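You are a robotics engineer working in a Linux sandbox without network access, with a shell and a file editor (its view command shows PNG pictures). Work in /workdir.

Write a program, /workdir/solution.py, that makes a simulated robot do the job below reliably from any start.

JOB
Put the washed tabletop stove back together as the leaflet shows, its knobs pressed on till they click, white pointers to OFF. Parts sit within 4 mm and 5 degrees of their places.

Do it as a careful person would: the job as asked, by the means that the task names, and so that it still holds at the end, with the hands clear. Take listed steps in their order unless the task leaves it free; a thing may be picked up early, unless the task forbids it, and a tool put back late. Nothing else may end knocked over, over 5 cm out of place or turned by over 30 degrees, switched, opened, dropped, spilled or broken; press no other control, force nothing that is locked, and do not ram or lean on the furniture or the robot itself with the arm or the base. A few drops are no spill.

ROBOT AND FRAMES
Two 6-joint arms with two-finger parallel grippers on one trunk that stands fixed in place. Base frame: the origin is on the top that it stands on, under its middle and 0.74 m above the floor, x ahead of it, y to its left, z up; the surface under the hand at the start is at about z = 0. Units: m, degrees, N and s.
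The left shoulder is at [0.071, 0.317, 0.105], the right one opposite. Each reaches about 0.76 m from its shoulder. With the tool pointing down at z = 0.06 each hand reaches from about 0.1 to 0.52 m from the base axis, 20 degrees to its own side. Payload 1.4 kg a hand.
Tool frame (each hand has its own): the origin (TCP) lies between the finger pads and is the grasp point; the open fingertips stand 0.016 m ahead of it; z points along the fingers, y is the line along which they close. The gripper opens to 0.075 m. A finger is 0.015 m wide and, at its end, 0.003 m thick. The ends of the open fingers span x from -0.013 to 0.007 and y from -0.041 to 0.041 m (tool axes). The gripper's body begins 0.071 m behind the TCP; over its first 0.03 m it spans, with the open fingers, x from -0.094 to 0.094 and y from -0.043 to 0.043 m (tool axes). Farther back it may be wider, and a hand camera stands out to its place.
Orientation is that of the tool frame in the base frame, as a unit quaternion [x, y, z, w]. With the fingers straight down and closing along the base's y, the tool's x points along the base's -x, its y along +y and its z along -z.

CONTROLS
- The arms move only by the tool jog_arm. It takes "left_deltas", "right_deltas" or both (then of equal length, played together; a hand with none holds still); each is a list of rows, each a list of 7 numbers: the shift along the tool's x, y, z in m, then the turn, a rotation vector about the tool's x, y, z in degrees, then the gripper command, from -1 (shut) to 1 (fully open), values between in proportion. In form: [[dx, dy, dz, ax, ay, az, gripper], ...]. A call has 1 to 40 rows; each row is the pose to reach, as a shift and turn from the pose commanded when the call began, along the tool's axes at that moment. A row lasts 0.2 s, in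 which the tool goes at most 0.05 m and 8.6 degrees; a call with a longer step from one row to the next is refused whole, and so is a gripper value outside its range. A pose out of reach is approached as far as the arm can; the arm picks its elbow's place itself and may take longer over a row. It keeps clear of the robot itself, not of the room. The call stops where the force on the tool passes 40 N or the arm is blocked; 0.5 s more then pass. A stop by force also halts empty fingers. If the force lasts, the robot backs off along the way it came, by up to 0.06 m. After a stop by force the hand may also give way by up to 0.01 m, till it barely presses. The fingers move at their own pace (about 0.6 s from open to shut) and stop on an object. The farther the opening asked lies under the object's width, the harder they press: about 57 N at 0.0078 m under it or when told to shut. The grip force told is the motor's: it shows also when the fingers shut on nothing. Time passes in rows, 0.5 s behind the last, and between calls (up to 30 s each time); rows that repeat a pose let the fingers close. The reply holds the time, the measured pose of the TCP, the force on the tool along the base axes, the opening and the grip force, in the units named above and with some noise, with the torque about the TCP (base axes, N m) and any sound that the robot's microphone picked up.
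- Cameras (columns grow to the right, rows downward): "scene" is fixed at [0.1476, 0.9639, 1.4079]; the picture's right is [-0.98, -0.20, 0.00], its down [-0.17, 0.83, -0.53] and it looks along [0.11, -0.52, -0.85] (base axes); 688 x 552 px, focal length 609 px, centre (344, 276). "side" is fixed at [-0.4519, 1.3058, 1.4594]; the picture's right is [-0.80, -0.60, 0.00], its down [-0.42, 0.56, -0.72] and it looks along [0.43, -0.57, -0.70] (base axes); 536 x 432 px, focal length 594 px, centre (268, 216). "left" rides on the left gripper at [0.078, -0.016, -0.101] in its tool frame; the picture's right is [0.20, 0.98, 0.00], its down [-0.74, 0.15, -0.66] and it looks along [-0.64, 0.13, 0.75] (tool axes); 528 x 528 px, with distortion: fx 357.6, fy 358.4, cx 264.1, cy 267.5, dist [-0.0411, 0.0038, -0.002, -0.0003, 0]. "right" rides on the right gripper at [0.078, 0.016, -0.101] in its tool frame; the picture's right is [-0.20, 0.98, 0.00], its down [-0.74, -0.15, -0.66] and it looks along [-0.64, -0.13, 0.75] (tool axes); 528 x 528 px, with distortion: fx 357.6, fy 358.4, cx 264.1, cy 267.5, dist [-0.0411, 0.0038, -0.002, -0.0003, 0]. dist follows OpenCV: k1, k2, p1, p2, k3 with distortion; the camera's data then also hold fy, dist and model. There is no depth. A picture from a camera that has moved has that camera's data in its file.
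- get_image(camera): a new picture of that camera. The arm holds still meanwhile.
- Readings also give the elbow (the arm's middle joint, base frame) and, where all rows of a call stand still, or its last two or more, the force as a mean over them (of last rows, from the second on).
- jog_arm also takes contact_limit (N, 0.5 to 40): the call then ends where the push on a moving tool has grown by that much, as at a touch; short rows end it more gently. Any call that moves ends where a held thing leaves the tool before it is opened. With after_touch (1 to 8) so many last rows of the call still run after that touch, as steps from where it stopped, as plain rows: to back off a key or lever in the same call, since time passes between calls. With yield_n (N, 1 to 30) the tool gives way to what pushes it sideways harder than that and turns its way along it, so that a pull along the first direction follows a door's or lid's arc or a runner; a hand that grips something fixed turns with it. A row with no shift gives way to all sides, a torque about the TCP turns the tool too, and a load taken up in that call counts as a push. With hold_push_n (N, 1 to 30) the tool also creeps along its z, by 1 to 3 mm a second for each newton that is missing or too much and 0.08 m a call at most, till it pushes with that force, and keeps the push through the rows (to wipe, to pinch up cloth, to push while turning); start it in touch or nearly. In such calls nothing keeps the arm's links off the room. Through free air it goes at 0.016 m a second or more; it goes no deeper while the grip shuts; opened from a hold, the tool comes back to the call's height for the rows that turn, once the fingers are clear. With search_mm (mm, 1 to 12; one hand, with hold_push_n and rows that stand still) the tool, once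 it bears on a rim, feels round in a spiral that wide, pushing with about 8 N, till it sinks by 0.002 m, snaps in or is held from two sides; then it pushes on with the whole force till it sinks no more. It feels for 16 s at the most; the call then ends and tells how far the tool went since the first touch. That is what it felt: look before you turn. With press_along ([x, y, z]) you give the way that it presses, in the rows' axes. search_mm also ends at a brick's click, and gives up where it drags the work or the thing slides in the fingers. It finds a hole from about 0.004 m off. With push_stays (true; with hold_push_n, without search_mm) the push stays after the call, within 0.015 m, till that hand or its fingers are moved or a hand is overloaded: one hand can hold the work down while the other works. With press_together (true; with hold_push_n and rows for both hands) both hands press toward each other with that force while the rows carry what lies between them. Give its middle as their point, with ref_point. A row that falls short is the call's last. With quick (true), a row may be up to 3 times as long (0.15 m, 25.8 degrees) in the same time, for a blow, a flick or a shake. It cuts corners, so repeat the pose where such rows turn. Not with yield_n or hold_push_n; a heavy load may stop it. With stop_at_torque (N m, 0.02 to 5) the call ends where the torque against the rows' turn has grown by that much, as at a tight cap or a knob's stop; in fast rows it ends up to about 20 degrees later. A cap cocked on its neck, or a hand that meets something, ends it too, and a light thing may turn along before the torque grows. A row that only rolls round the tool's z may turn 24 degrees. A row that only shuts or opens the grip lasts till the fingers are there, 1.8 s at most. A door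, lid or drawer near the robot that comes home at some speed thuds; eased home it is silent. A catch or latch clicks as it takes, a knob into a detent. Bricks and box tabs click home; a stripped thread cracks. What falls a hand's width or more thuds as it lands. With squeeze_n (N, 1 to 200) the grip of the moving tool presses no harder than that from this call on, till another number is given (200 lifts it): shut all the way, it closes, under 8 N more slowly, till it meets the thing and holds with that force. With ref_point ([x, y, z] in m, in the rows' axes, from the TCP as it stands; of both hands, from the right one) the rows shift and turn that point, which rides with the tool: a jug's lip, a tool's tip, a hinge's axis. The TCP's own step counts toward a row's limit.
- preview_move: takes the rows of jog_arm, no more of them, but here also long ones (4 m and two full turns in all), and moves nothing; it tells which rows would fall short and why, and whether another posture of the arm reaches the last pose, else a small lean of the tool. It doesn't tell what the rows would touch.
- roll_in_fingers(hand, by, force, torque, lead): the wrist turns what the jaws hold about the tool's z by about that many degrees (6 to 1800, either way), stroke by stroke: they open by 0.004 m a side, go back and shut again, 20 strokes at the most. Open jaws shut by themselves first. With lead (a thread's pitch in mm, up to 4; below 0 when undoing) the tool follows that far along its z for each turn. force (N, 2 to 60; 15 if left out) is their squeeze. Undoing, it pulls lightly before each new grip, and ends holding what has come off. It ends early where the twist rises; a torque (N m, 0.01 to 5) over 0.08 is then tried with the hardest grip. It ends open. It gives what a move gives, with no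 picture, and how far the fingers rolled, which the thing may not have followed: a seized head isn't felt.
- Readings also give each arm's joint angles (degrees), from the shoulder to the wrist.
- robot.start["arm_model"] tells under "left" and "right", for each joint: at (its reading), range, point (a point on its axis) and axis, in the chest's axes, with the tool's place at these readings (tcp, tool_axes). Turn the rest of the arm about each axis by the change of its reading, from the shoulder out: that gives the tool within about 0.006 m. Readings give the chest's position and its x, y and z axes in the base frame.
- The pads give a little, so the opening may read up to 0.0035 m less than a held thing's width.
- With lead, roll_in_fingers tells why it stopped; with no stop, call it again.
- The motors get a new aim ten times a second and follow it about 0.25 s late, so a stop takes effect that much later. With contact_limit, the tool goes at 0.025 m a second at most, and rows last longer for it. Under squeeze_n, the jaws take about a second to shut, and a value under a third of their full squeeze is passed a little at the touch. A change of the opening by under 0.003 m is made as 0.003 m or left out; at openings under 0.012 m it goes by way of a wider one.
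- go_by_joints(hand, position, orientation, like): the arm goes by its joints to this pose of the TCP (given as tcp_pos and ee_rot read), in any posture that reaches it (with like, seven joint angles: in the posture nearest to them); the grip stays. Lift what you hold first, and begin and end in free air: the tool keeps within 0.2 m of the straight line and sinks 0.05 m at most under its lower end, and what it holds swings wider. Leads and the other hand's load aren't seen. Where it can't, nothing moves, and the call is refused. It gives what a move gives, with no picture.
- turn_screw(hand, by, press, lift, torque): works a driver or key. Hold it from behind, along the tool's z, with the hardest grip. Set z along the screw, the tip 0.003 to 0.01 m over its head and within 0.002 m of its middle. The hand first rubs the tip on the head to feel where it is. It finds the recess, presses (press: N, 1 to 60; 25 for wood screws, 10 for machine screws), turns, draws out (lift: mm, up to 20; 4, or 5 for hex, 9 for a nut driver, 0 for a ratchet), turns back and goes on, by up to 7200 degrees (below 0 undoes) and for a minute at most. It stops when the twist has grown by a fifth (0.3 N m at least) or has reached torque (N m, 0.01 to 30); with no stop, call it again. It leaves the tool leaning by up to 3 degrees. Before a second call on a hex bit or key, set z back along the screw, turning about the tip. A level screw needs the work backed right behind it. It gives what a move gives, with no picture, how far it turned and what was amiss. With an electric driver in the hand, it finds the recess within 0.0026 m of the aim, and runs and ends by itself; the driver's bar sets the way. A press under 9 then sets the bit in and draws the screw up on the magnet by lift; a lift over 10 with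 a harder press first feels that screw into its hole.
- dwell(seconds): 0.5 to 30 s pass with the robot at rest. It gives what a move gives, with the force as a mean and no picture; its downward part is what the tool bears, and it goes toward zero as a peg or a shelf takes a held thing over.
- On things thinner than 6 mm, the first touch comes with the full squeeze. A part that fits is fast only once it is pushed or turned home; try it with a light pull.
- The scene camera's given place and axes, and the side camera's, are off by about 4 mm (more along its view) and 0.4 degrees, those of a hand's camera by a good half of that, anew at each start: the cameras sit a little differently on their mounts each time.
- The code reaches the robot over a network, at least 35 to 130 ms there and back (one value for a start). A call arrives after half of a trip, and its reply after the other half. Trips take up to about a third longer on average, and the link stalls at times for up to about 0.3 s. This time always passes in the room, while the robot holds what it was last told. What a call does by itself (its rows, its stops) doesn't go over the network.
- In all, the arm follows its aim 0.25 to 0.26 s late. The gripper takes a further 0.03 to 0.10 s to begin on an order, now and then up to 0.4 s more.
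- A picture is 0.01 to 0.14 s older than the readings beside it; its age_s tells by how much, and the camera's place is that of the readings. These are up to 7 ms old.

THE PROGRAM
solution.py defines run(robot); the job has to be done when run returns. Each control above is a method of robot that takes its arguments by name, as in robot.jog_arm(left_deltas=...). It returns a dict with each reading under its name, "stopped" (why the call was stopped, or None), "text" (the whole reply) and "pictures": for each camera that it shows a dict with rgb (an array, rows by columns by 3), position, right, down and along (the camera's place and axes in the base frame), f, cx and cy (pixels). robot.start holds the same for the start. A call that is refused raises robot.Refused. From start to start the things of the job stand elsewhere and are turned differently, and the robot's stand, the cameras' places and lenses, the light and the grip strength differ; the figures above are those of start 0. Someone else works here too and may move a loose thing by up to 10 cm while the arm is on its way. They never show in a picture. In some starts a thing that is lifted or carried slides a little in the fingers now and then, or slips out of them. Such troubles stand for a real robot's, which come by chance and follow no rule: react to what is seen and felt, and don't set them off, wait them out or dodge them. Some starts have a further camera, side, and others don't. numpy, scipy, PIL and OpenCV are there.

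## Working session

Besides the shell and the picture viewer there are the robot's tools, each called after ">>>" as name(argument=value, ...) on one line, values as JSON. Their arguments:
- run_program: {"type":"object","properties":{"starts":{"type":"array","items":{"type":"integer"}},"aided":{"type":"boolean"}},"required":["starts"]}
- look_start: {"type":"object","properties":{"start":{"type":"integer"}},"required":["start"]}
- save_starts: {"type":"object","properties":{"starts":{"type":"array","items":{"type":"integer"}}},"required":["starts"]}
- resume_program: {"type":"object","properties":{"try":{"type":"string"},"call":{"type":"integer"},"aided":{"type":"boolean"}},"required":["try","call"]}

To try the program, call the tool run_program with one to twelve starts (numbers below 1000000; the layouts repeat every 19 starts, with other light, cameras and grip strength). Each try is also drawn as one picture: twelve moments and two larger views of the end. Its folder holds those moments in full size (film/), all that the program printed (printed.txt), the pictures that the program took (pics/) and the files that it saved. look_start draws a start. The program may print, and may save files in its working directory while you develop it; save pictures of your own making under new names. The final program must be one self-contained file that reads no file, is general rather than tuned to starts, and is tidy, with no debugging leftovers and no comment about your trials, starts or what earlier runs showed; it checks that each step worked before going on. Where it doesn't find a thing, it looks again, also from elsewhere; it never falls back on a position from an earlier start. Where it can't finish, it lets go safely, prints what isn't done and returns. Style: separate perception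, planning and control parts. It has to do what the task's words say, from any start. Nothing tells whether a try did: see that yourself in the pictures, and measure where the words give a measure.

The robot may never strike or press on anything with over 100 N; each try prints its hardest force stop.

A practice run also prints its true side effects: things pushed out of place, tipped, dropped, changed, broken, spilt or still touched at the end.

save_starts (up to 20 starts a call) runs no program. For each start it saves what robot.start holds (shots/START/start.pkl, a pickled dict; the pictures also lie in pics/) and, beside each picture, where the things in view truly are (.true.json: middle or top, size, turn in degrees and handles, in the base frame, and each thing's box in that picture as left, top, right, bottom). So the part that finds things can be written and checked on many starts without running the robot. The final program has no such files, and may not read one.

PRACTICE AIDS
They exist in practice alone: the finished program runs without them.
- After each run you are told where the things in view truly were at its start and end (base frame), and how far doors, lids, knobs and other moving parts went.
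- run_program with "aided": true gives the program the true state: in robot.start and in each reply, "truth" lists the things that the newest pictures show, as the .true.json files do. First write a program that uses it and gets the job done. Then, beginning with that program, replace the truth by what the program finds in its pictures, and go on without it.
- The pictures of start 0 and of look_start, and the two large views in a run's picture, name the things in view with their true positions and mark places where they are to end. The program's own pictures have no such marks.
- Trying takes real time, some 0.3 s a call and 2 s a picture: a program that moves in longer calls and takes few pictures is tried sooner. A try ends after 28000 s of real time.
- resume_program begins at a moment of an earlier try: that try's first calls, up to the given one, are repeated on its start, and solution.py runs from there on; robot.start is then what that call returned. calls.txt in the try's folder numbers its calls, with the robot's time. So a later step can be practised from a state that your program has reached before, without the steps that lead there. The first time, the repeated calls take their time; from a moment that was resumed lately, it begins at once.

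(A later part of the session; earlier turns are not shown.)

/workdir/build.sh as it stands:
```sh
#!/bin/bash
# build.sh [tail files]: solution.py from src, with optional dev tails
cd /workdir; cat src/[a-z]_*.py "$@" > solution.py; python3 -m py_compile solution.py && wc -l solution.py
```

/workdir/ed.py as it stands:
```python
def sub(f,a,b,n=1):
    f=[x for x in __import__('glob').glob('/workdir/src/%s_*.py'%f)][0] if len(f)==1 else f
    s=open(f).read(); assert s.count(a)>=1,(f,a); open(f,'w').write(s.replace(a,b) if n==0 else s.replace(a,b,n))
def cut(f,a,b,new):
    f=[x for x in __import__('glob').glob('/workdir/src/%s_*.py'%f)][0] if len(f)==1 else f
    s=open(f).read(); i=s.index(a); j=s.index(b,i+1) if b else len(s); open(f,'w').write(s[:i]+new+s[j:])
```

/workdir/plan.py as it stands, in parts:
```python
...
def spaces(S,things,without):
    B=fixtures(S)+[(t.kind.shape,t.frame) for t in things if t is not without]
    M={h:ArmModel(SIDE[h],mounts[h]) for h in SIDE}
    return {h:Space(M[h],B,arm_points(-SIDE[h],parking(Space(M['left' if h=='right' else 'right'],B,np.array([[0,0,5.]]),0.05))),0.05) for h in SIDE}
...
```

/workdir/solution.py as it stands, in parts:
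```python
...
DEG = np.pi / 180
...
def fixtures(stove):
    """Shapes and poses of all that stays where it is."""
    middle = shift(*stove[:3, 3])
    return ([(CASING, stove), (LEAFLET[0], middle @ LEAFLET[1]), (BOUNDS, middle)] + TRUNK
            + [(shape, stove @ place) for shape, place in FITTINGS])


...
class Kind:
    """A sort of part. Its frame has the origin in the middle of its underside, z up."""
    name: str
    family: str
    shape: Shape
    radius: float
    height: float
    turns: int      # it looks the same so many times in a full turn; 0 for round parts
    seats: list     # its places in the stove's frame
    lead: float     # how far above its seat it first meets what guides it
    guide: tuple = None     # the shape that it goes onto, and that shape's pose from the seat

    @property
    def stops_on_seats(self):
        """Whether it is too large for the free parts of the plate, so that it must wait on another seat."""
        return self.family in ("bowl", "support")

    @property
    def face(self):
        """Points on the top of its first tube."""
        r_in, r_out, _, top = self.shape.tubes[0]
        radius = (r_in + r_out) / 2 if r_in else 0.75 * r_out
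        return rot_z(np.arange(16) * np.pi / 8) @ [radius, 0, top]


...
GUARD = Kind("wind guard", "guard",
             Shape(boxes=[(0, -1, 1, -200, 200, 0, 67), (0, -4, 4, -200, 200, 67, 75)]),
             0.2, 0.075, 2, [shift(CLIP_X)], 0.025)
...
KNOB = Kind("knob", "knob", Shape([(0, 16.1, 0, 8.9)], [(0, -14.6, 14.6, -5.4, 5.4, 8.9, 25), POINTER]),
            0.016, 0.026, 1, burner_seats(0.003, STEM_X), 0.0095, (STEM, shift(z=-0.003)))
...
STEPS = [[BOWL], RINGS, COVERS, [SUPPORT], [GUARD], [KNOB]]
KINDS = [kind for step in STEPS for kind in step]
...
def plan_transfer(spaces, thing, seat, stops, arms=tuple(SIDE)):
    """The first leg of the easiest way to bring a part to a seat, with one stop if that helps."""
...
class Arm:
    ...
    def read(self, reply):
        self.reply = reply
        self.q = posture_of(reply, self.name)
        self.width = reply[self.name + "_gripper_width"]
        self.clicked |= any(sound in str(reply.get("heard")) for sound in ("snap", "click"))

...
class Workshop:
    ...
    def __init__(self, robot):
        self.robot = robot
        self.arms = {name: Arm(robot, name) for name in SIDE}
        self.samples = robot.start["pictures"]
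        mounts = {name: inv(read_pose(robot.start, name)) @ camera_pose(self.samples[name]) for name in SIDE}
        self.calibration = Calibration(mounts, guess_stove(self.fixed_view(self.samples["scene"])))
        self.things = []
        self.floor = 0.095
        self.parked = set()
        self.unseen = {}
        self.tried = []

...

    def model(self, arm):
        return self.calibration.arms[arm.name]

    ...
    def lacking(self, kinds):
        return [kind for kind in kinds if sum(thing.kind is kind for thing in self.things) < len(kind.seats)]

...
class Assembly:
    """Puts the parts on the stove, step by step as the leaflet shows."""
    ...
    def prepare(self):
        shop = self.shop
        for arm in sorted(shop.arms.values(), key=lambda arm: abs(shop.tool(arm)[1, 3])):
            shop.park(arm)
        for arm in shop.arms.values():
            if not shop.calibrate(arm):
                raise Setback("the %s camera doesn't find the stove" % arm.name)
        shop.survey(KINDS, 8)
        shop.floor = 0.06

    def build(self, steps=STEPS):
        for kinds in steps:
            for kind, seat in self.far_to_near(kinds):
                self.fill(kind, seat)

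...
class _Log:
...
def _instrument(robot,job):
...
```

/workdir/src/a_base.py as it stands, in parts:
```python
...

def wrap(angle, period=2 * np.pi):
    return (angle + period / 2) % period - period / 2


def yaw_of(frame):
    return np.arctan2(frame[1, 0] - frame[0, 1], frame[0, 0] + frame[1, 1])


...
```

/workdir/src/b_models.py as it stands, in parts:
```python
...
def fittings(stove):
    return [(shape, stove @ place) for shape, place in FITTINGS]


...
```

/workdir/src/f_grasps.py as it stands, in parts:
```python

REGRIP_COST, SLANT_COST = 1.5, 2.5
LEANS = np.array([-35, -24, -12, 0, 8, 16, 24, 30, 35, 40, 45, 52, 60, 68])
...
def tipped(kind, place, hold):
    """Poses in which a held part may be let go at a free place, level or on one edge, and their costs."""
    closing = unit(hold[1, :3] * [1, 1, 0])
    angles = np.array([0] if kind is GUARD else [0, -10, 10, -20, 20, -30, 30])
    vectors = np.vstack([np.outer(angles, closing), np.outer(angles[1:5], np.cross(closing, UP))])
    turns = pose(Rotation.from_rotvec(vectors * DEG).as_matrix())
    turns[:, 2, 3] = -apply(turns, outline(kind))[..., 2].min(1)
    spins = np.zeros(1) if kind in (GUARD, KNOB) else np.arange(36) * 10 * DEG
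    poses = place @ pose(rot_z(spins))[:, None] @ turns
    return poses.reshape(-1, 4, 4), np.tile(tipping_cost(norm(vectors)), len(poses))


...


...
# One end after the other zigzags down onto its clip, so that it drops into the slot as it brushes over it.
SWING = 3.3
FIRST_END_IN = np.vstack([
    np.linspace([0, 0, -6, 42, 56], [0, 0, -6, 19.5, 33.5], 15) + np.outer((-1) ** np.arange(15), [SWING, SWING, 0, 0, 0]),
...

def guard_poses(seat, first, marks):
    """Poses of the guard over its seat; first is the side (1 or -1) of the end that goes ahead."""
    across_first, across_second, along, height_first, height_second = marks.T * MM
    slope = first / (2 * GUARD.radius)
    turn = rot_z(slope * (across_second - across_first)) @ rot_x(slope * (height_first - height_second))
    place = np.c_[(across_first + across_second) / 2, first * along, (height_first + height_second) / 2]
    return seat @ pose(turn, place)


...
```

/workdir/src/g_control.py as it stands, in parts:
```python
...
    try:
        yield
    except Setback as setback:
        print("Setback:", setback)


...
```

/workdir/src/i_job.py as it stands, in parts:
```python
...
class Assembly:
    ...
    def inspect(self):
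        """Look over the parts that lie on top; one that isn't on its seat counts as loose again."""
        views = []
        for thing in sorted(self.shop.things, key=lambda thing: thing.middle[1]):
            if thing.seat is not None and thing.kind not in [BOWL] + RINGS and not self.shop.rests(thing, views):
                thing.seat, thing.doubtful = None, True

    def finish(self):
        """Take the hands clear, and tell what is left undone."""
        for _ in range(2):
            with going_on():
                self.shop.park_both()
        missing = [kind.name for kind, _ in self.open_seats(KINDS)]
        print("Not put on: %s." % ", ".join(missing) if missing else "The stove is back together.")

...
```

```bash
        if plan.final:
            thing.frame, thing.seat = shop.stove @ kind.seats[seat], seat


def run(robot):
    job = Assembly(robot)
    with going_on():
        job.prepare()
        job.build()
        job.inspect()
        job.build()
    job.finish()
EOF
cat > /tmp/e2.py <<'EOF'
from ed import *
sub('a','import dataclasses','import contextlib\nimport dataclasses')
sub('g','''def read_pose(''','''@contextlib.contextmanager
def going_on():
    """Tell of a setback, and go on behind the block."""
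    try:
        yield
    except Setback as setback:
        print("Setback:", setback)


def read_pose(''')
sub('b','BOARD_HEIGHT = 0.01\n','BOARD_HEIGHT = 0.01\nTABLE_LEVEL = 0.007     # loose parts lie about this high: on a board, beside it or over its edge\n')
sub('b','''def oval(''','''CLIP_VIEW = np.array([CLIP_X - 0.02, 0.17, 0.04])    # a camera aimed here sees the left clip and the guard's end


def oval(''')
sub('b','''(CLIP_X, -0.19, 0)))])


CLIP_VIEW''','''(CLIP_X, -0.19, 0)))])
CLIP_VIEW''')
sub('d','''def find_parts(view, families, level, covers):
    """All parts of the families that a view shows at about a level."""
    fits = [identify(view, family, place, covers) for family in families''','''def mistakable(view, thing, other):
    """Whether a part seen in a view may really be the other one, nearer or farther along the line of sight."""
    similar = thing.kind.family == other.kind.family or (thing.kind.is_wide and other.kind.is_wide)
    return similar and norm(np.cross(unit(thing.middle - view.eye), other.middle - view.eye)) < 0.4 * other.kind.radius


def find_parts(view, level, covers):
    """All round parts that a view shows at about a level."""
    fits = [identify(view, family, place, covers) for family in FAMILIES''')
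sub('f','''    target: np.ndarray
    final: bool
''','''    target: np.ndarray
    guided: bool            # whether the part goes over a guide there
    final: bool
''')
sub('f','def leg(places, target, extra, final):','def leg(places, extra, target, guided, final):')
sub('f','widths[k], target, final)','widths[k], target, guided, final)')
sub('f','leg(finals, seat, 0, True)','leg(finals, 0, seat, True, True)')
sub('f','''there.items()}, stop, onward, False),''','''there.items()}, onward, stop, guided, False),''')
sub('f','''def descent(''','''def board_spots(things):
    """Places that are known to be on a board: where parts lie flat on it, and halfway between those."""
    flat = [thing.frame[:3, 3] for thing in things if thing.kind is not GUARD
            and tilt_of(thing.frame) < 3 * DEG and abs(thing.frame[2, 3] - BOARD_HEIGHT) < 0.005]
    return [(a + b) / 2 for k, a in enumerate(flat) for b in flat[k:] if norm(a - b) < 0.4]


def free_spots(spots, kind, things):
    """For each arm, the two handiest of the spots where a part would lie clear of the things."""
    def is_free(spot):
        return all(thing.kind.shape.distance(apply(inv(thing.frame), [spot + 0.005 * UP]))[0]
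                   > kind.radius + (0.035 if thing.kind is GUARD else 0.012)
                   and (thing.kind is GUARD or norm(spot - thing.middle) > thing.kind.radius) for thing in things)

    free = list(filter(is_free, spots))
    return [shift(*spot) for side in SIDE.values()
            for spot in sorted(free, key=lambda spot: abs(norm((spot - arm_base(side))[:2]) - 0.36))[:2]]


def descent(''')
EOF
python3 /tmp/e2.py
cat >> dev.py <<'EOF'
def show(f):
    return (to_vector(f) * ([1e3] * 3 + [1 / DEG] * 3)).round(1)
EOF
cat plan.py; cat lib.py
```

```text
from lib import *
s0,_=shot(0); mounts={h:inv(read_pose(s0,h))@camera_pose(s0['pictures'][h]) for h in SIDE}
def spaces(S,things,without):
    B=fixtures(S)+[(t.kind.shape,t.frame) for t in things if t is not without]
    M={h:ArmModel(SIDE[h],mounts[h]) for h in SIDE}
    return {h:Space(M[h],B,arm_points(-SIDE[h],parking(Space(M['left' if h=='right' else 'right'],B,np.array([[0,0,5.]]),0.05))),0.05) for h in SIDE}
def tilted(t,S):
    if t.tilt<5 or t.kind is GUARD: return t
    p=t.middle; y=p[1]-S[1,3]; f=t.kind.family
    d=180 if f=='knob' or p[0]<0.2 else -90 if f=='ring' and y<0.28 or f=='bowl' and y<-0.56 else 0
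    t.frame=pose(rot_z(d*DEG)@rot_y(t.tilt*DEG)@rot_z(-d*DEG)@t.frame[:3,:3],p)@shift(z=-t.kind.height/2); return t
def layout(i):
    s,ts=shot(i); S=true_stove(ts); return S,[tilted(t,S) for t in truth_things(ts)]+[Thing(KNOB,pose(rot_z(i*1.3),[*k,0])) for k in pickle.load(open('extra_knobs.pkl','rb'))[i]]
if __name__=='__main__':
 for i in (range(int(sys.argv[1]),19,2) if len(sys.argv)==2 else map(int,sys.argv[2:])):
    S,th=layout(i); out=[]; t0=time.time()
    for step in STEPS:
        todo=sorted([(k,j) for k in step for j in range(len(k.seats))],key=lambda kj:kj[0].seats[kj[1]][1,3]*(-1 if kj[0].family in('bowl','cover') else 1))
        for k,j in todo:
            seat=S@k.seats[j]; txt=''; cur=None
            for _ in range(3):
                c=[cur] if cur else [t for t in th if t.kind is k and t.seat is None]
                if not c: txt='?'; break
                P=[]
                for t in c:
                    if k.family in('bowl','support'): stops=[S@x for n,x in enumerate(k.seats) if n!=j]
                    elif k is GUARD: stops=[]
                    else: stops=[S@pose(rot_z(a*DEG),(-0.066,y,0)) for y in(-.073,.073) for a in(range(0,360,45) if k is KNOB else[0])]
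                    stops=[x for x in stops if not any(o.kind.family==k.family and norm((o.frame-x)[:3,3])<0.03 for o in th)]
                    p=plan_transfer(spaces(S,th,t),t,seat,stops)
                    if p: P.append((p.cost,p,t))
                if not P: txt+='FAIL'+str([t.frame[:2,3].round(2).tolist() for t in c]); t=c[0]; t.frame=seat; t.seat=j; break
                _,p,t=min(P,key=lambda x:x[0]); sl=abs((inv(t.frame)@p.tool)[2,1])>0.02; t.frame=p.target; cur=t; txt+='%s%.0f%s%s/%.0f'%(p.arm[0],tilt_of(p.tool*[1,-1,-1,1])/DEG,'s' if k is KNOB and p.width>0.02 else '','*'*int(sl),p.cost)+('' if p.final else '>')
                if p.final: t.seat=j; break
            out.append(txt)
        out.append('|')
    print(i,' '.join(out),'%.0fs'%(time.time()-t0),flush=True)
import glob,sys,os,pickle,json,time
for _f in sorted(glob.glob('/workdir/src/[a-z]_*.py')): exec(compile(open(_f).read(),_f,'exec'))
from mont import mont
np.set_printoptions(precision=2,suppress=True,linewidth=180)
def bgr(a): return np.ascontiguousarray(a[...,::-1]).astype('u1')
def overlay(v,items,ctr=None,half=70,z=3,gam=0.75,col=(0,255,0),step=0.002):
    if ctr is None: x0=y0=0; size=tuple(int(k*z) for k in v.lens.size)
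    else: x0,y0=(np.round(v.project(np.array(ctr)))-half).astype(int); size=(int(2*half*z),)*2
    A=np.array([[z,0,-(x0-0.5)*z-0.5],[0,z,-(y0-0.5)*z-0.5]],float)
    im=cv2.warpAffine(bgr((v.rgb/255.)**gam*255),A,size,flags=cv2.INTER_CUBIC)
    for it in items:
        P,_=visible_edges(v,it[0],it[1],step)
        for p in v.project(P)@A[:,:2].T+A[:,2]: cv2.circle(im,tuple(np.round(p).astype(int)),1 if z>1.5 else 0,it[2] if len(it)>2 else col,-1)
    return im
def read_pose(d,h): return pose(Rotation.from_quat(d[h+'_ee_rot']).as_matrix(),d[h+'_tcp_pos'])
def oldlog(run):
    L=pickle.load(open(f'/workdir/runs/{run}/log.pkl','rb')); out=[]
    mounts={h:inv(read_pose(L[0],h))@camera_pose(L[0]['pics'][h]) for h in SIDE}
    for d in L:
        if 'left_tcp_pos' in d: last=d
        if d['kind']=='pic' and d['cam'] in SIDE:
            h=d['cam']; out.append((h,inverse(SIDE[h],read_pose(last,h)),d['pics'][h],last[h+'_gripper_width']))
    return L[0],mounts,out
def readlog(run):
    out=[]
    with open(glob.glob(f'/workdir/runs/{run}*')[0]+'/log.pk','rb') as f:
        while True:
            try: out.append(pickle.load(f))
            except Exception: return out
def decode(p): return {**p,'rgb':cv2.imdecode(p['rgb'],1)}
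def truth_things(ts):
    out=[]
    for t in ts:
        for k in KINDS:
            if k.name in t['name']:
                yaw=(t['yaw']+(90 if k in(KNOB,GUARD) else 0))*DEG; th=Thing(k,pose(rot_z(yaw),np.array(t['centre'])-UP*k.height/2)); th.tilt=t['tilt']; out.append(th)
    return out
def shot(i):
    s=pickle.load(open(f'/workdir/shots/{i}/start.pkl','rb')); ts={}
    for f in glob.glob(f'/workdir/shots/{i}/pics/*.true.json'):
        for t in json.load(open(f))['things']: ts[t['name'],tuple(t['centre'])]=t
    return s,list(ts.values())
def true_stove(ts):
    t=[t for t in ts if 'tabletop stove' in t['name']][0]; return pose(rot_z((t['yaw']+90)*DEG),[*t['centre'][:2],PLATE_HEIGHT])@shift(-0.007)
def dataset(run):
    L=readlog(run); cal=[e[2] for e in L if e[0]=='note' and e[1]=='cal'][0]; V=[]; ts={}
    for e in L:
        if e[0]=='get_image' or e[0]=='start':
            for t in e[2].get('truth',[]): ts[t['name'],tuple(t['centre'])]=t
        if e[0]=='get_image': last=e[2]
        if e[0]=='note' and e[1]=='view':
            n=e[2]; h=n['arm']; p=decode(last['pictures'][h]); m=ArmModel(SIDE[h],cal['mounts'][h],cal['errors'][h])
            v=View(p,Lens(p,m.mount,n['width']),n['frame']); v.tag=n['tag']; v.arm=h; V.append(v)
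    ts=list(ts.values()); fix=cal['stove']@inv(true_stove(ts)); th=truth_things(ts)
    for t in th: t.frame=(fix if run.startswith('008') else shift(*(cal['stove']-true_stove(ts))[:3,3]))@t.frame
    return cal,V,th
RUNS=['008_start3']+[f'009_start{i}' for i in (39,40,42,43,47,53)]
def runviews(run):
    L=readlog(run); V=[]; s=L[0][2]
    for e in L:
        if e[0]=='get_image': last=e[2]
        if e[0]=='note' and e[1]=='view':
            n=e[2]; h=n['arm']; p=decode(last['pictures'][h]); v=View(p,Lens(p,n['mount'],n['width']),n['frame']); v.note=n; v.n=n['n']; v.tag=n['tag']; v.arm=h; v.truth=last.get('truth'); V.append(v)
    return L,V
KN={k.name:k for k in KINDS}
def believed(v): return [Thing(KN[k],f,seat=s) for k,f,s in v.note['things']]
def showviews(spec,z=0.75,cols=4,out='v/a.png'):
    ims=[]
    for run,ns in spec:
        L,V=runviews(run)
        for n in ns:
            v=min(V,key=lambda v:abs(v.n-n)); im=overlay(v,[(t.kind.shape,t.frame) for t in believed(v)],z=z,step=0.004)
            cv2.putText(im,f'{run[-2:]}:{v.n} {v.tag}',(20,14),0,0.45,(0,255,255),1); ims.append(im)
    mont(ims,out,cols)
def model_from(V,h):
    """arm errors refitted from logged (q, tool) pairs"""
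    from scipy.optimize import least_squares
    vs=[v for v in V if v.arm==h][-12:]; q=np.array([v.q for v in vs]); T=np.array([v.note['tool'] for v in vs])
    def f(e):
        g=to_vector(inv(ArmModel(SIDE[h],vs[0].note['mount'],e).tool(q))@T); return np.r_[(g/([0.0005]*3+[0.002]*3)).ravel(),(e-ArmModel.USUAL)/ArmModel.SPREAD]
    return ArmModel(SIDE[h],vs[0].note['mount'],least_squares(f,ArmModel.USUAL,x_scale=ArmModel.SPREAD).x)
_rv=runviews
def runviews(run):
    L,V=_rv(run); last=L[0][2]; Q={}; n=0
    for e in L:
        if e[0] not in('note','start','refused'):
            n+=1
            if 'left_tcp_pos' in e[2]: last=e[2]
            Q[n]=last
    for v in V: v.reply=Q[v.n]; v.q=posture_of(v.reply,v.arm)
    return L,V
```

```bash
cd /workdir; cat > /tmp/e3.py <<'EOF'
from ed import *
sub('f','''    spins = np.zeros(1) if kind in (GUARD, KNOB) else np.arange(36) * 10 * DEG
''','''    spins = np.arange(0, 360, {KNOB: 360, GUARD: 180}.get(kind, 10)) * DEG
''')
sub('h','''        self.floor = 0.095
''','')
sub('h','''    def model(self, arm):''','''    @property
    def floor(self):
        """The height that hands keep above, for the sake of parts that haven't been found."""
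        return 0.095 if self.lacking([GUARD]) else 0.06

    def model(self, arm):''')
sub('i','''        shop.floor = 0.06
''','')
sub('plan.py',"B=fixtures(S)+","B=fixtures(S)+fittings(S)+")
sub('plan.py',"p=plan_transfer(spaces(S,th,t),t,seat,stops)","stops=[(x,k.is_wide) for x in stops]+([] if k is GUARD else [(x,False) for x in free_spots(spots,k,[o for o in th if o.seat is None]+holders)])\n                    p=plan_transfer(spaces(S,th,t),t,seat,stops)")
sub('plan.py',"out=[]; t0","out=[]; spots=board_spots(th); holders=[dataclasses.replace(t) for t in th if t.kind is GUARD]; t0")
sub('plan.py',"('' if p.final else '>')","('' if p.final else '>' if p.target[2,3]>0.04 else '>>')")
EOF
python3 /tmp/e3.py
cat > tail4.py <<'EOF'
def run(robot):
    robot=_Log(robot); t0=_tm.process_time(); job=Assembly(robot); w=job.shop; np.set_printoptions(precision=1,suppress=True,linewidth=150)
    out=open('dev.txt','w'); real=print
    def pr(*a):
        real('%3d'%robot.n,*a,file=out,flush=True)
        if not str(a[0]).startswith(' '): real(robot.n,*a)
    globals()['print']=pr
    _instrument(robot,job)
    try:
        with going_on():
            job.prepare(); print(' lacking',[k.name for k in w.lacking(KINDS)],len(w.things))
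            job.build(_STEPS); print(' inspect'); job.inspect(); job.build(_STEPS)
        job.finish()
    except Exception: print(_tb.format_exc(limit=-3))
    print('cpu',round(_tm.process_time()-t0),'clock',robot.clock)
_STEPS=STEPS
EOF
echo '_STEPS=[[GUARD]]' > only_guard.py
./build.sh; python3 -m pyflakes solution.py 2>&1 | head; export OMP_NUM_THREADS=1; timeout 560 python3 plan.py x 3 5 1 15 6
```

```text
2460 solution.py
python3.13: No module named pyflakes
3 r0/2 r45/7>>r0/2 r51/9>>r0/2 | l16/4>r0/1 l8/4>r0/1 l44/10>>l16/1 | r30/3 r8/0 r0/0 | r16/1 l8/2>r0/0 l8/0 | r52/14 | r16/2 l8/3>r0/0 l8/1 | 68s
5 r8/2 r0/2 r12/4 | l0/4>r0/1 l49*/18>r0/1 l16/1 | r16/1 r16/1 r0/0 | l0/2>r8/0 l10/1 l0/0 | r35/6 | l0/2>r0/0 l0/2>r0/0 l0s/4>>l0/0 | 67s
1 r12/3 r0/2 r21/5 | l45/12>r0/1 l16/1 l0/0 | r30/3 r8/0 r0/0 | l16/2 l8/0 l16/1 | r30/4 | l0/2>r0/0 l27/2 l24/3>>l0/0 | 66s
15 r24/5 r8/2 r0/2 | l16/1 l0/1 l52/11>>l0/0 | r0/4>l0/2 r16/1 r8/0 | l8/1 l0/0 l33/4>>l0/0 | r30/6 | l0/1 l0/0 l24/3>>l0/0 | 49s
6 r24/5 r8/2 r11/2 | l8/0 l19/3>>l0/0 l0/0 | r0/4>l0/2 r16/1 r0/0 | l8/0 l0/0 l0/0 | r30/6 | l0/1 l0/0 l0/1 | 32s
```

```bash
cd /workdir; sed -i 's/^REGRIP_COST, SLANT_COST = 1.5, 2.5/REGRIP_COST, SLANT_COST = 2.0, 2.5/' src/f_grasps.py
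cat > lint.py <<'EOF'
import ast,symtable,builtins,re,sys
src=open('solution.py').read(); tree=ast.parse(src); top=symtable.symtable(src,'s','exec')
defined={s.get_name() for s in top.get_symbols() if s.is_assigned() or s.is_imported() or s.is_namespace()}
def walk(t):
    for s in t.get_symbols():
        if s.is_global() and s.is_referenced() and s.get_name() not in defined and not hasattr(builtins,s.get_name()): print('undefined',s.get_name(),'in',t.get_name())
        if t.get_type()=='function' and s.is_local() and not s.is_referenced() and s.get_name() not in('_','self','.0') and not any(s.get_name() in [x.get_name() for x in c.get_symbols()] for c in t.get_children()): print('unused local',s.get_name(),'in',t.get_name())
    for c in t.get_children(): walk(c)
walk(top)
names=set(defined)|{n.name for n in ast.walk(tree) if isinstance(n,ast.FunctionDef)}
for n in sorted(names):
    if len(re.findall(r'\b%s\b'%re.escape(n),src))<2 and not n.startswith('__'): print('unused',n)
attrs={n.attr for n in ast.walk(tree) if isinstance(n,ast.Attribute) and isinstance(n.ctx,ast.Store)}|names|{n.target.id for n in ast.walk(tree) if isinstance(n,ast.AnnAssign)}|{n.id for n in ast.walk(tree) if isinstance(n,ast.Name) and isinstance(n.ctx,ast.Store)}
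for n in ast.walk(tree):
    if isinstance(n,ast.Attribute) and isinstance(n.value,ast.Name) and n.value.id in('self','shop','arm','hand','thing','kind','plan','load','view','job','helper') and n.attr not in attrs: print('attr?',n.value.id,n.attr,n.lineno)
for i,l in enumerate(src.split('\n'),1):
    if len(l)>120: print('long',i,len(l))
EOF
cat > final.sh <<'EOF'
#!/bin/bash
cd /workdir; cat src/[a-z]_*.py | grep -v '^ *print("   ' | grep -v '^ *print(" >"' > solution.py; python3 -m py_compile solution.py && wc -l solution.py && python3 lint.py
EOF
chmod +x final.sh; ./final.sh; ./build.sh dev.py tail4.py only_guard.py
```

```text
2445 solution.py
unused local opening in finger_points
unused local sign in finger_points
unused local across in finger_points
unused local stove in fittings
unused local z in burner_seats
unused local x in burner_seats
unused local carry in measure
unused local k in tip_misfit
unused local trust in solve
unused local doubt in track
unused local covers in fit_fallen
unused local spread in fit_fallen
unused local tips in track_held
unused local turns in track_held
unused local middle in sight_seat
unused local trial in measure
unused local width in measure
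unused local expected in fitted
unused local view in find_parts
unused local level in find_parts
unused local covers in find_parts
unused local side in hand_spheres
unused local opening in hand_spheres
unused local ramp in route
unused local prong in grips
unused local free in free_spots
unused local origin in run
unused local marks in travel
unused local without in covers
unused local weights in calibrate
unused local kin in locate
unused local arm in locate_guard
unused local taken in open_seats
unused local kind in loose
unused local seat in stops
unused local seat in choose
unused wrap
long 1565 123
2509 solution.py
```

```bash
cd /workdir; python3 - <<'EOF'
from ed import *
cut('a','def wrap(','def yaw_of','')
cut('f','FIRST_END_IN =','def guard_poses','''ZIGZAG = SWING * (-1) ** np.arange(15)
FIRST_END_IN = np.vstack([
    np.linspace([0, 0, -6, 42, 56], [0, 0, -6, 19.5, 33.5], 15) + np.outer(ZIGZAG, [1, 1, 0, 0, 0]),
    [[0, 0, -6, 13, 33], [0, 0, 3, 13, 34]]])
SECOND_END_IN = np.vstack([
    np.linspace([0, 0, 3, 14, 38], [0, 0, 3, 10, 19.5], 13) + np.outer(ZIGZAG[:13], [0, 1, 0, 0, 0]),
    [[0, 0, 2, 6, 12], [0, 0, 0, 1, 3], [0, 0, 0, -4, -4]]])


''')
sub('f','SWING = 3.3\nZIGZAG = SWING *','ZIGZAG = 3.3 *')
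sub('lint.py',"        if t.get_type()=='function'","        if 0 and t.get_type()=='function'")
EOF
./final.sh; ./build.sh dev.py tail4.py only_guard.py
```

```text
2441 solution.py
2505 solution.py
```

>>> run_program(starts=[63,60,62,58,72,74,70,71], aided=true)

```text
start 63: the program ran to its end; ended at 298 s after 148 calls; force stops 0; side effects: none; picture: runs/017_start63/film.png
truly, at the start (base frame, m): green tabletop stove middle [0.271, 0.092, 0.04], turned -88.0 degrees; drip bowl middle [0.529, -0.262, 0.016], turned -90.0 degrees; large flame ring middle [0.418, 0.483, 0.019], turned -89.0 degrees; large flame cover middle [0.27, -0.492, 0.017], turned -15.0 degrees; pot support middle [0.244, 0.642, 0.033], turned 159.0 degrees; drip bowl middle [0.478, -0.416, 0.017], turned 56.0 degrees; small flame ring middle [0.532, 0.5, 0.015], turned 129.0 degrees; small flame cover middle [0.269, -0.334, 0.017], turned 51.0 degrees; pot support middle [0.293, 0.447, 0.033], turned -89.0 degrees; drip bowl middle [0.143, -0.436, 0.017], turned 168.0 degrees; medium flame ring middle [0.419, 0.406, 0.019], turned -89.0 degrees; medium flame cover middle [0.258, -0.247, 0.017], turned -20.0 degrees; pot support middle [0.418, 0.643, 0.033], turned -5.0 degrees; wind guard middle [0.331, -0.188, 0.048], turned 1.0 degrees; red stove knob middle [0.125, 0.416, 0.013], turned 11.0 degrees; red stove knob middle [0.081, 0.473, 0.013], turned 104.0 degrees
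truly, at the end (base frame, m): green tabletop stove middle [0.271, 0.092, 0.04], turned -88.0 degrees; drip bowl middle [0.529, -0.262, 0.016], turned -90.0 degrees; large flame ring middle [0.418, 0.483, 0.019], turned -89.0 degrees; large flame cover middle [0.27, -0.492, 0.017], turned -15.0 degrees; pot support middle [0.244, 0.642, 0.033], turned 159.0 degrees; drip bowl middle [0.478, -0.416, 0.017], turned 56.0 degrees; small flame ring middle [0.532, 0.5, 0.015], turned 129.0 degrees; small flame cover middle [0.269, -0.334, 0.017], turned 51.0 degrees; pot support middle [0.293, 0.447, 0.033], turned -89.0 degrees; drip bowl middle [0.143, -0.436, 0.017], turned 168.0 degrees; medium flame ring middle [0.419, 0.406, 0.019], turned -89.0 degrees; medium flame cover middle [0.258, -0.247, 0.017], turned -20.0 degrees; pot support middle [0.418, 0.643, 0.033], turned -5.0 degrees; wind guard middle [0.357, 0.096, 0.093], turned 92.0 degrees; red stove knob middle [0.125, 0.416, 0.013], turned 11.0 degrees; red stove knob middle [0.081, 0.473, 0.013], turned 104.0 degrees
148 Not put on: drip bowl, drip bowl, drip bowl, large flame ring, small flame ring, medium flame ring, large flame cover, small flame cover, medium flame cover, pot support, pot support, pot support, knob, knob, knob.
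148 cpu 37 clock 298.1

start 60: the program ran to its end; ended at 246 s after 116 calls; force stops 0; side effects: none; picture: runs/017_start60/film.png
truly, at the start (base frame, m): green tabletop stove middle [0.33, -0.195, 0.04], turned -86.0 degrees; drip bowl middle [0.569, -0.682, 0.017], turned 169.0 degrees; large flame ring middle [0.558, 0.059, 0.016], turned 12.0 degrees; large flame cover middle [0.358, -0.773, 0.017], turned 152.0 degrees; pot support middle [0.369, 0.323, 0.033], turned -178.0 degrees; drip bowl middle [0.481, -0.815, 0.015], turned -169.0 degrees; small flame ring middle [0.45, 0.157, 0.019], turned -179.0 degrees; small flame cover middle [0.362, -0.651, 0.017], turned -83.0 degrees; pot support middle [0.34, 0.14, 0.033], turned -90.0 degrees; drip bowl middle [0.214, -0.763, 0.017], turned -64.0 degrees; medium flame ring middle [0.465, 0.098, 0.019], turned -90.0 degrees; medium flame cover middle [0.256, -0.545, 0.017], turned -91.0 degrees; pot support middle [0.515, 0.279, 0.033], turned 86.0 degrees; wind guard middle [0.393, -0.484, 0.048], turned -1.0 degrees; red stove knob middle [0.221, 0.25, 0.023], turned -19.0 degrees; red stove knob middle [0.142, 0.166, 0.013], turned -14.0 degrees
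truly, at the end (base frame, m): green tabletop stove middle [0.33, -0.195, 0.04], turned -86.0 degrees; drip bowl middle [0.569, -0.682, 0.017], turned 169.0 degrees; large flame ring middle [0.558, 0.059, 0.016], turned 12.0 degrees; large flame cover middle [0.358, -0.773, 0.017], turned 152.0 degrees; pot support middle [0.369, 0.323, 0.033], turned -178.0 degrees; drip bowl middle [0.481, -0.815, 0.015], turned -169.0 degrees; small flame ring middle [0.45, 0.157, 0.019], turned -179.0 degrees; small flame cover middle [0.362, -0.651, 0.017], turned -83.0 degrees; pot support middle [0.34, 0.14, 0.033], turned -90.0 degrees; drip bowl middle [0.214, -0.763, 0.017], turned -64.0 degrees; medium flame ring middle [0.465, 0.098, 0.019], turned -90.0 degrees; medium flame cover middle [0.256, -0.545, 0.017], turned -91.0 degrees; pot support middle [0.515, 0.279, 0.033], turned 86.0 degrees; wind guard middle [0.393, -0.484, 0.048], turned -1.0 degrees; red stove knob middle [0.221, 0.25, 0.023], turned -19.0 degrees; red stove knob middle [0.142, 0.166, 0.013], turned -14.0 degrees
70 Setback: no wind guard is within reach
75 Setback: no wind guard is within reach
79 Setback: no wind guard is within reach
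83 Setback: no wind guard is within reach
87 Setback: no wind guard is within reach
91 Setback: no wind guard is within reach
95 Setback: no wind guard is within reach
99 Setback: no wind guard is within reach
103 Setback: no wind guard is within reach
107 Setback: no wind guard is within reach
111 Setback: no wind guard is within reach
115 Setback: no wind guard is within reach
115 Setback: no wind guard could be put on
116 Not put on: drip bowl, drip bowl, drip bowl, large flame ring, small flame ring, medium flame ring, large flame cover, small flame cover, medium flame cover, pot support, pot support, pot support, wind guard, knob, knob, knob.
116 cpu 36 clock 245.6

start 62: the program ran to its end; ended at 299 s after 142 calls; force stops 0; side effects: none; picture: runs/017_start62/film.png
truly, at the start (base frame, m): green tabletop stove middle [0.329, -0.1, 0.04], turned -86.0 degrees; drip bowl middle [0.537, -0.537, 0.017], turned 9.0 degrees; large flame ring middle [0.544, 0.266, 0.019], turned 109.0 degrees; large flame cover middle [0.387, -0.501, 0.017], turned -129.0 degrees; pot support middle [0.338, 0.456, 0.033], turned 95.0 degrees; drip bowl middle [0.49, -0.685, 0.017], turned 48.0 degrees; small flame ring middle [0.547, 0.148, 0.015], turned -137.0 degrees; small flame cover middle [0.357, -0.694, 0.017], turned 94.0 degrees; pot support middle [0.321, 0.242, 0.033], turned 175.0 degrees; drip bowl middle [0.224, -0.709, 0.017], turned -139.0 degrees; medium flame ring middle [0.465, 0.198, 0.019], turned -90.0 degrees; medium flame cover middle [0.26, -0.478, 0.017], turned -93.0 degrees; pot support middle [0.519, 0.468, 0.032], turned 172.0 degrees; wind guard middle [0.398, -0.42, 0.048], turned -3.0 degrees; red stove knob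 middle [0.26, 0.354, 0.023], turned 43.0 degrees; red stove knob middle [0.165, 0.229, 0.013], turned -89.0 degrees
truly, at the end (base frame, m): green tabletop stove middle [0.329, -0.1, 0.04], turned -86.0 degrees; drip bowl middle [0.537, -0.537, 0.017], turned 9.0 degrees; large flame ring middle [0.544, 0.266, 0.019], turned 109.0 degrees; large flame cover middle [0.387, -0.501, 0.017], turned -129.0 degrees; pot support middle [0.338, 0.456, 0.033], turned 95.0 degrees; drip bowl middle [0.49, -0.685, 0.017], turned 48.0 degrees; small flame ring middle [0.547, 0.148, 0.015], turned -137.0 degrees; small flame cover middle [0.357, -0.694, 0.017], turned 94.0 degrees; pot support middle [0.321, 0.242, 0.033], turned 175.0 degrees; drip bowl middle [0.224, -0.709, 0.017], turned -139.0 degrees; medium flame ring middle [0.465, 0.198, 0.019], turned -90.0 degrees; medium flame cover middle [0.26, -0.478, 0.017], turned -93.0 degrees; pot support middle [0.519, 0.468, 0.032], turned 172.0 degrees; wind guard middle [0.416, -0.094, 0.093], turned 94.0 degrees; red stove knob middle [0.26, 0.354, 0.023], turned 43.0 degrees; red stove knob middle [0.165, 0.229, 0.013], turned -89.0 degrees
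142 Not put on: drip bowl, drip bowl, drip bowl, large flame ring, small flame ring, medium flame ring, large flame cover, small flame cover, medium flame cover, pot support, pot support, pot support, knob, knob, knob.
142 cpu 36 clock 298.9

start 58: the program ran to its end; ended at 291 s after 134 calls; force stops 0; side effects: none; picture: runs/017_start58/film.png
truly, at the start (base frame, m): green tabletop stove middle [0.31, 0.001, 0.04], turned -87.0 degrees; drip bowl middle [0.475, -0.402, 0.017], turned 78.0 degrees; large flame ring middle [0.455, 0.331, 0.019], turned 151.0 degrees; large flame cover middle [0.352, -0.371, 0.017], turned -90.0 degrees; pot support middle [0.34, 0.5, 0.033], turned -90.0 degrees; drip bowl middle [0.525, -0.611, 0.016], turned -103.0 degrees; small flame ring middle [0.557, 0.372, 0.019], turned 108.0 degrees; small flame cover middle [0.319, -0.468, 0.017], turned 0.0 degrees; pot support middle [0.337, 0.357, 0.033], turned 84.0 degrees; drip bowl middle [0.23, -0.583, 0.017], turned -100.0 degrees; medium flame ring middle [0.549, 0.255, 0.017], turned 38.0 degrees; medium flame cover middle [0.262, -0.352, 0.017], turned -90.0 degrees; pot support middle [0.522, 0.54, 0.033], turned -65.0 degrees; wind guard middle [0.396, -0.287, 0.048], turned 0.0 degrees; red stove knob middle [0.155, 0.402, 0.013], turned -71.0 degrees; red stove knob middle [0.178, 0.467, 0.019], turned 9.0 degrees
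truly, at the end (base frame, m): green tabletop stove middle [0.31, 0.001, 0.04], turned -87.0 degrees; drip bowl middle [0.475, -0.402, 0.017], turned 78.0 degrees; large flame ring middle [0.455, 0.331, 0.019], turned 151.0 degrees; large flame cover middle [0.352, -0.371, 0.017], turned -90.0 degrees; pot support middle [0.34, 0.5, 0.033], turned -90.0 degrees; drip bowl middle [0.525, -0.611, 0.016], turned -103.0 degrees; small flame ring middle [0.557, 0.372, 0.019], turned 108.0 degrees; small flame cover middle [0.319, -0.468, 0.017], turned 0.0 degrees; pot support middle [0.337, 0.357, 0.033], turned 84.0 degrees; drip bowl middle [0.23, -0.583, 0.017], turned -100.0 degrees; medium flame ring middle [0.549, 0.255, 0.017], turned 38.0 degrees; medium flame cover middle [0.262, -0.352, 0.017], turned -90.0 degrees; pot support middle [0.522, 0.54, 0.033], turned -65.0 degrees; wind guard middle [0.398, 0.006, 0.093], turned 93.0 degrees; red stove knob middle [0.155, 0.402, 0.013], turned -71.0 degrees; red stove knob middle [0.178, 0.467, 0.019], turned 9.0 degrees
134 Not put on: drip bowl, drip bowl, drip bowl, large flame ring, small flame ring, medium flame ring, large flame cover, small flame cover, medium flame cover, pot support, pot support, pot support, knob, knob, knob.
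134 cpu 33 clock 290.9

start 72: the program ran to its end; ended at 531 s after 304 calls; force stops 0; side effects: none; picture: runs/017_start72/film.png
truly, at the start (base frame, m): green tabletop stove middle [0.313, 0.063, 0.04], turned -91.0 degrees; drip bowl middle [0.513, -0.355, 0.017], turned 72.0 degrees; large flame ring middle [0.565, 0.317, 0.016], turned -177.0 degrees; large flame cover middle [0.4, -0.352, 0.017], turned 93.0 degrees; pot support middle [0.34, 0.55, 0.033], turned -90.0 degrees; drip bowl middle [0.503, -0.571, 0.016], turned 72.0 degrees; small flame ring middle [0.535, 0.39, 0.019], turned -90.0 degrees; small flame cover middle [0.292, -0.424, 0.017], turned 60.0 degrees; pot support middle [0.34, 0.39, 0.033], turned -90.0 degrees; drip bowl middle [0.33, -0.55, 0.017], turned -123.0 degrees; medium flame ring middle [0.461, 0.395, 0.019], turned 72.0 degrees; medium flame cover middle [0.262, -0.304, 0.017], turned -92.0 degrees; pot support middle [0.534, 0.61, 0.031], turned -68.0 degrees; wind guard middle [0.399, -0.244, 0.048], turned -2.0 degrees; red stove knob middle [0.154, 0.473, 0.013], turned 58.0 degrees; red stove knob middle [0.231, 0.605, 0.023], turned 173.0 degrees
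truly, at the end (base frame, m): green tabletop stove middle [0.313, 0.063, 0.04], turned -91.0 degrees; drip bowl middle [0.513, -0.355, 0.017], turned 72.0 degrees; large flame ring middle [0.565, 0.317, 0.016], turned -177.0 degrees; large flame cover middle [0.4, -0.352, 0.017], turned 93.0 degrees; pot support middle [0.34, 0.55, 0.033], turned -90.0 degrees; drip bowl middle [0.503, -0.571, 0.016], turned 72.0 degrees; small flame ring middle [0.535, 0.39, 0.019], turned -90.0 degrees; small flame cover middle [0.292, -0.424, 0.017], turned 60.0 degrees; pot support middle [0.34, 0.39, 0.033], turned -90.0 degrees; drip bowl middle [0.33, -0.55, 0.017], turned -123.0 degrees; medium flame ring middle [0.461, 0.395, 0.019], turned 72.0 degrees; medium flame cover middle [0.262, -0.304, 0.017], turned -92.0 degrees; pot support middle [0.534, 0.61, 0.031], turned -68.0 degrees; wind guard middle [0.4, 0.063, 0.093], turned 89.0 degrees; red stove knob middle [0.154, 0.473, 0.013], turned 58.0 degrees; red stove knob middle [0.231, 0.605, 0.023], turned 173.0 degrees
304 Not put on: drip bowl, drip bowl, drip bowl, large flame ring, small flame ring, medium flame ring, large flame cover, small flame cover, medium flame cover, pot support, pot support, pot support, knob, knob, knob.
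304 cpu 56 clock 531.2

start 74: the program ran to its end; ended at 504 s after 253 calls; force stops 0; side effects: none; picture: runs/017_start74/film.png
truly, at the start (base frame, m): green tabletop stove middle [0.263, 0.051, 0.04], turned -87.0 degrees; drip bowl middle [0.427, -0.365, 0.017], turned 45.0 degrees; large flame ring middle [0.499, 0.459, 0.019], turned -50.0 degrees; large flame cover middle [0.333, -0.516, 0.017], turned 48.0 degrees; pot support middle [0.292, 0.558, 0.033], turned -86.0 degrees; drip bowl middle [0.497, -0.529, 0.017], turned 107.0 degrees; small flame ring middle [0.516, 0.341, 0.019], turned 100.0 degrees; small flame cover middle [0.239, -0.381, 0.017], turned -89.0 degrees; pot support middle [0.303, 0.399, 0.033], turned -86.0 degrees; drip bowl middle [0.184, -0.499, 0.017], turned -33.0 degrees; medium flame ring middle [0.405, 0.451, 0.019], turned -4.0 degrees; medium flame cover middle [0.207, -0.312, 0.017], turned -89.0 degrees; pot support middle [0.507, 0.612, 0.031], turned -174.0 degrees; wind guard middle [0.341, -0.245, 0.048], turned 1.0 degrees; red stove knob middle [0.159, 0.602, 0.023], turned -6.0 degrees; red stove knob middle [0.104, 0.486, 0.013], turned -89.0 degrees
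truly, at the end (base frame, m): green tabletop stove middle [0.263, 0.051, 0.04], turned -87.0 degrees; drip bowl middle [0.427, -0.365, 0.017], turned 45.0 degrees; large flame ring middle [0.499, 0.459, 0.019], turned -50.0 degrees; large flame cover middle [0.333, -0.516, 0.017], turned 48.0 degrees; pot support middle [0.292, 0.558, 0.033], turned -86.0 degrees; drip bowl middle [0.497, -0.529, 0.017], turned 107.0 degrees; small flame ring middle [0.516, 0.341, 0.019], turned 100.0 degrees; small flame cover middle [0.239, -0.381, 0.017], turned -89.0 degrees; pot support middle [0.303, 0.399, 0.033], turned -86.0 degrees; drip bowl middle [0.184, -0.499, 0.017], turned -33.0 degrees; medium flame ring middle [0.405, 0.451, 0.019], turned -4.0 degrees; medium flame cover middle [0.207, -0.312, 0.017], turned -89.0 degrees; pot support middle [0.507, 0.612, 0.031], turned -174.0 degrees; wind guard middle [0.35, 0.054, 0.093], turned 93.0 degrees; red stove knob middle [0.159, 0.602, 0.023], turned -6.0 degrees; red stove knob middle [0.104, 0.486, 0.013], turned -89.0 degrees
180 Setback: the wind guard doesn't rest as it should
253 Not put on: drip bowl, drip bowl, drip bowl, large flame ring, small flame ring, medium flame ring, large flame cover, small flame cover, medium flame cover, pot support, pot support, pot support, knob, knob, knob.
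253 cpu 45 clock 504.1

start 70: the program ran to its end; ended at 717 s after 382 calls; force stops 2, the hardest at 42 N; side effects: none; picture: runs/017_start70/film.png
truly, at the start (base frame, m): green tabletop stove middle [0.336, 0.139, 0.04], turned -91.0 degrees; drip bowl middle [0.499, -0.23, 0.017], turned -164.0 degrees; large flame ring middle [0.467, 0.536, 0.019], turned -91.0 degrees; large flame cover middle [0.338, -0.224, 0.017], turned -91.0 degrees; pot support middle [0.346, 0.694, 0.033], turned -97.0 degrees; drip bowl middle [0.523, -0.43, 0.017], turned -80.0 degrees; small flame ring middle [0.581, 0.563, 0.016], turned -115.0 degrees; small flame cover middle [0.194, -0.369, 0.017], turned -86.0 degrees; pot support middle [0.358, 0.516, 0.033], turned 98.0 degrees; drip bowl middle [0.311, -0.428, 0.017], turned -131.0 degrees; medium flame ring middle [0.523, 0.411, 0.016], turned 73.0 degrees; medium flame cover middle [0.317, -0.302, 0.017], turned -147.0 degrees; pot support middle [0.493, 0.661, 0.033], turned -91.0 degrees; wind guard middle [0.384, -0.14, 0.048], turned -1.0 degrees; red stove knob middle [0.144, 0.474, 0.013], turned -110.0 degrees; red stove knob middle [0.16, 0.583, 0.013], turned 89.0 degrees
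truly, at the end (base frame, m): green tabletop stove middle [0.339, 0.141, 0.04], turned -90.0 degrees; drip bowl middle [0.499, -0.23, 0.017], turned -164.0 degrees; large flame ring middle [0.467, 0.536, 0.019], turned -91.0 degrees; large flame cover middle [0.338, -0.224, 0.017], turned -91.0 degrees; pot support middle [0.346, 0.694, 0.033], turned -97.0 degrees; drip bowl middle [0.523, -0.43, 0.017], turned -80.0 degrees; small flame ring middle [0.581, 0.563, 0.016], turned -115.0 degrees; small flame cover middle [0.194, -0.369, 0.017], turned -86.0 degrees; pot support middle [0.358, 0.516, 0.033], turned 98.0 degrees; drip bowl middle [0.311, -0.428, 0.017], turned -131.0 degrees; medium flame ring middle [0.523, 0.411, 0.016], turned 73.0 degrees; medium flame cover middle [0.317, -0.302, 0.017], turned -147.0 degrees; pot support middle [0.493, 0.661, 0.033], turned -91.0 degrees; wind guard middle [0.468, 0.21, 0.015], turned 91.0 degrees; red stove knob middle [0.144, 0.474, 0.013], turned -110.0 degrees; red stove knob middle [0.16, 0.583, 0.013], turned 89.0 degrees
190 Setback: the wind guard doesn't rest as it should
324 Setback: the wind guard doesn't go home
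331 Setback: the left arm was held up: stopped in row 7 (left hand): the force on the tool passed its limit at 41 N (the readings are from after the stop); the commanded pose is now the measured one
339 Setback: the left arm was held up: stopped in row 9 (left hand): the force on the tool passed its limit at 42 N (the readings are from after the stop); the commanded pose is now the measured one
363 Setback: the left arm can't get a look at a place
365 Setback: the left arm can't get a look at a place
367 Setback: the left arm can't get a look at a place
369 Setback: the left arm can't get a look at a place
371 Setback: the left arm can't get a look at a place
373 Setback: the left arm can't get a look at a place
375 Setback: the left arm can't get a look at a place
377 Setback: the left arm can't get a look at a place
379 Setback: the left arm can't get a look at a place
381 Setback: the left arm can't get a look at a place
381 Setback: no wind guard could be put on
382 Not put on: drip bowl, drip bowl, drip bowl, large flame ring, small flame ring, medium flame ring, large flame cover, small flame cover, medium flame cover, pot support, pot support, pot support, wind guard, knob, knob, knob.
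382 cpu 78 clock 717.2

start 71: the program ran to its end; ended at 253 s after 114 calls; force stops 0; side effects: none; picture: runs/017_start71/film.png
truly, at the start (base frame, m): green tabletop stove middle [0.263, -0.001, 0.04], turned -89.0 degrees; drip bowl middle [0.414, -0.386, 0.017], turned -89.0 degrees; large flame ring middle [0.415, 0.375, 0.019], turned -90.0 degrees; large flame cover middle [0.299, -0.373, 0.017], turned -89.0 degrees; pot support middle [0.29, 0.5, 0.033], turned -90.0 degrees; drip bowl middle [0.361, -0.601, 0.017], turned 70.0 degrees; small flame ring middle [0.508, 0.262, 0.019], turned 117.0 degrees; small flame cover middle [0.24, -0.424, 0.017], turned -89.0 degrees; pot support middle [0.29, 0.34, 0.033], turned -90.0 degrees; drip bowl middle [0.196, -0.557, 0.017], turned 174.0 degrees; medium flame ring middle [0.388, 0.45, 0.019], turned 96.0 degrees; pot support middle [0.51, 0.528, 0.032], turned -156.0 degrees; wind guard middle [0.343, -0.288, 0.048], turned 1.0 degrees; red stove knob middle [0.129, 0.351, 0.019], turned -165.0 degrees; red stove knob middle [0.086, 0.477, 0.013], turned -167.0 degrees; red stove knob middle [0.198, 0.3, 0.023], turned 86.0 degrees
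truly, at the end (base frame, m): green tabletop stove middle [0.263, -0.001, 0.04], turned -89.0 degrees; drip bowl middle [0.414, -0.386, 0.017], turned -89.0 degrees; large flame ring middle [0.415, 0.375, 0.019], turned -90.0 degrees; large flame cover middle [0.299, -0.373, 0.017], turned -89.0 degrees; pot support middle [0.29, 0.5, 0.033], turned -90.0 degrees; drip bowl middle [0.361, -0.601, 0.017], turned 70.0 degrees; small flame ring middle [0.508, 0.262, 0.019], turned 117.0 degrees; small flame cover middle [0.24, -0.424, 0.017], turned -89.0 degrees; pot support middle [0.29, 0.34, 0.033], turned -90.0 degrees; drip bowl middle [0.196, -0.557, 0.017], turned 174.0 degrees; medium flame ring middle [0.388, 0.45, 0.019], turned 96.0 degrees; pot support middle [0.51, 0.528, 0.032], turned -156.0 degrees; wind guard middle [0.333, -0.289, 0.048], turned 1.0 degrees; red stove knob middle [0.129, 0.351, 0.019], turned -165.0 degrees; red stove knob middle [0.086, 0.477, 0.013], turned -167.0 degrees; red stove knob middle [0.198, 0.3, 0.023], turned 86.0 degrees
87 Setback: the right arm was held up: stopped in row 9 (right hand): the held thing left the tool; the commanded pose is now the measured one
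93 Setback: the right arm can't get a look at a place
95 Setback: the right arm can't get a look at a place
97 Setback: the right arm can't get a look at a place
99 Setback: the right arm can't get a look at a place
101 Setback: the right arm can't get a look at a place
103 Setback: the right arm can't get a look at a place
105 Setback: the right arm can't get a look at a place
107 Setback: the right arm can't get a look at a place
109 Setback: the right arm can't get a look at a place
111 Setback: the right arm can't get a look at a place
113 Setback: the right arm can't get a look at a place
113 Setback: no wind guard could be put on
114 Not put on: drip bowl, drip bowl, drip bowl, large flame ring, small flame ring, medium flame ring, large flame cover, small flame cover, medium flame cover, pot support, pot support, pot support, wind guard, knob, knob, knob.
114 cpu 52 clock 253.4
```

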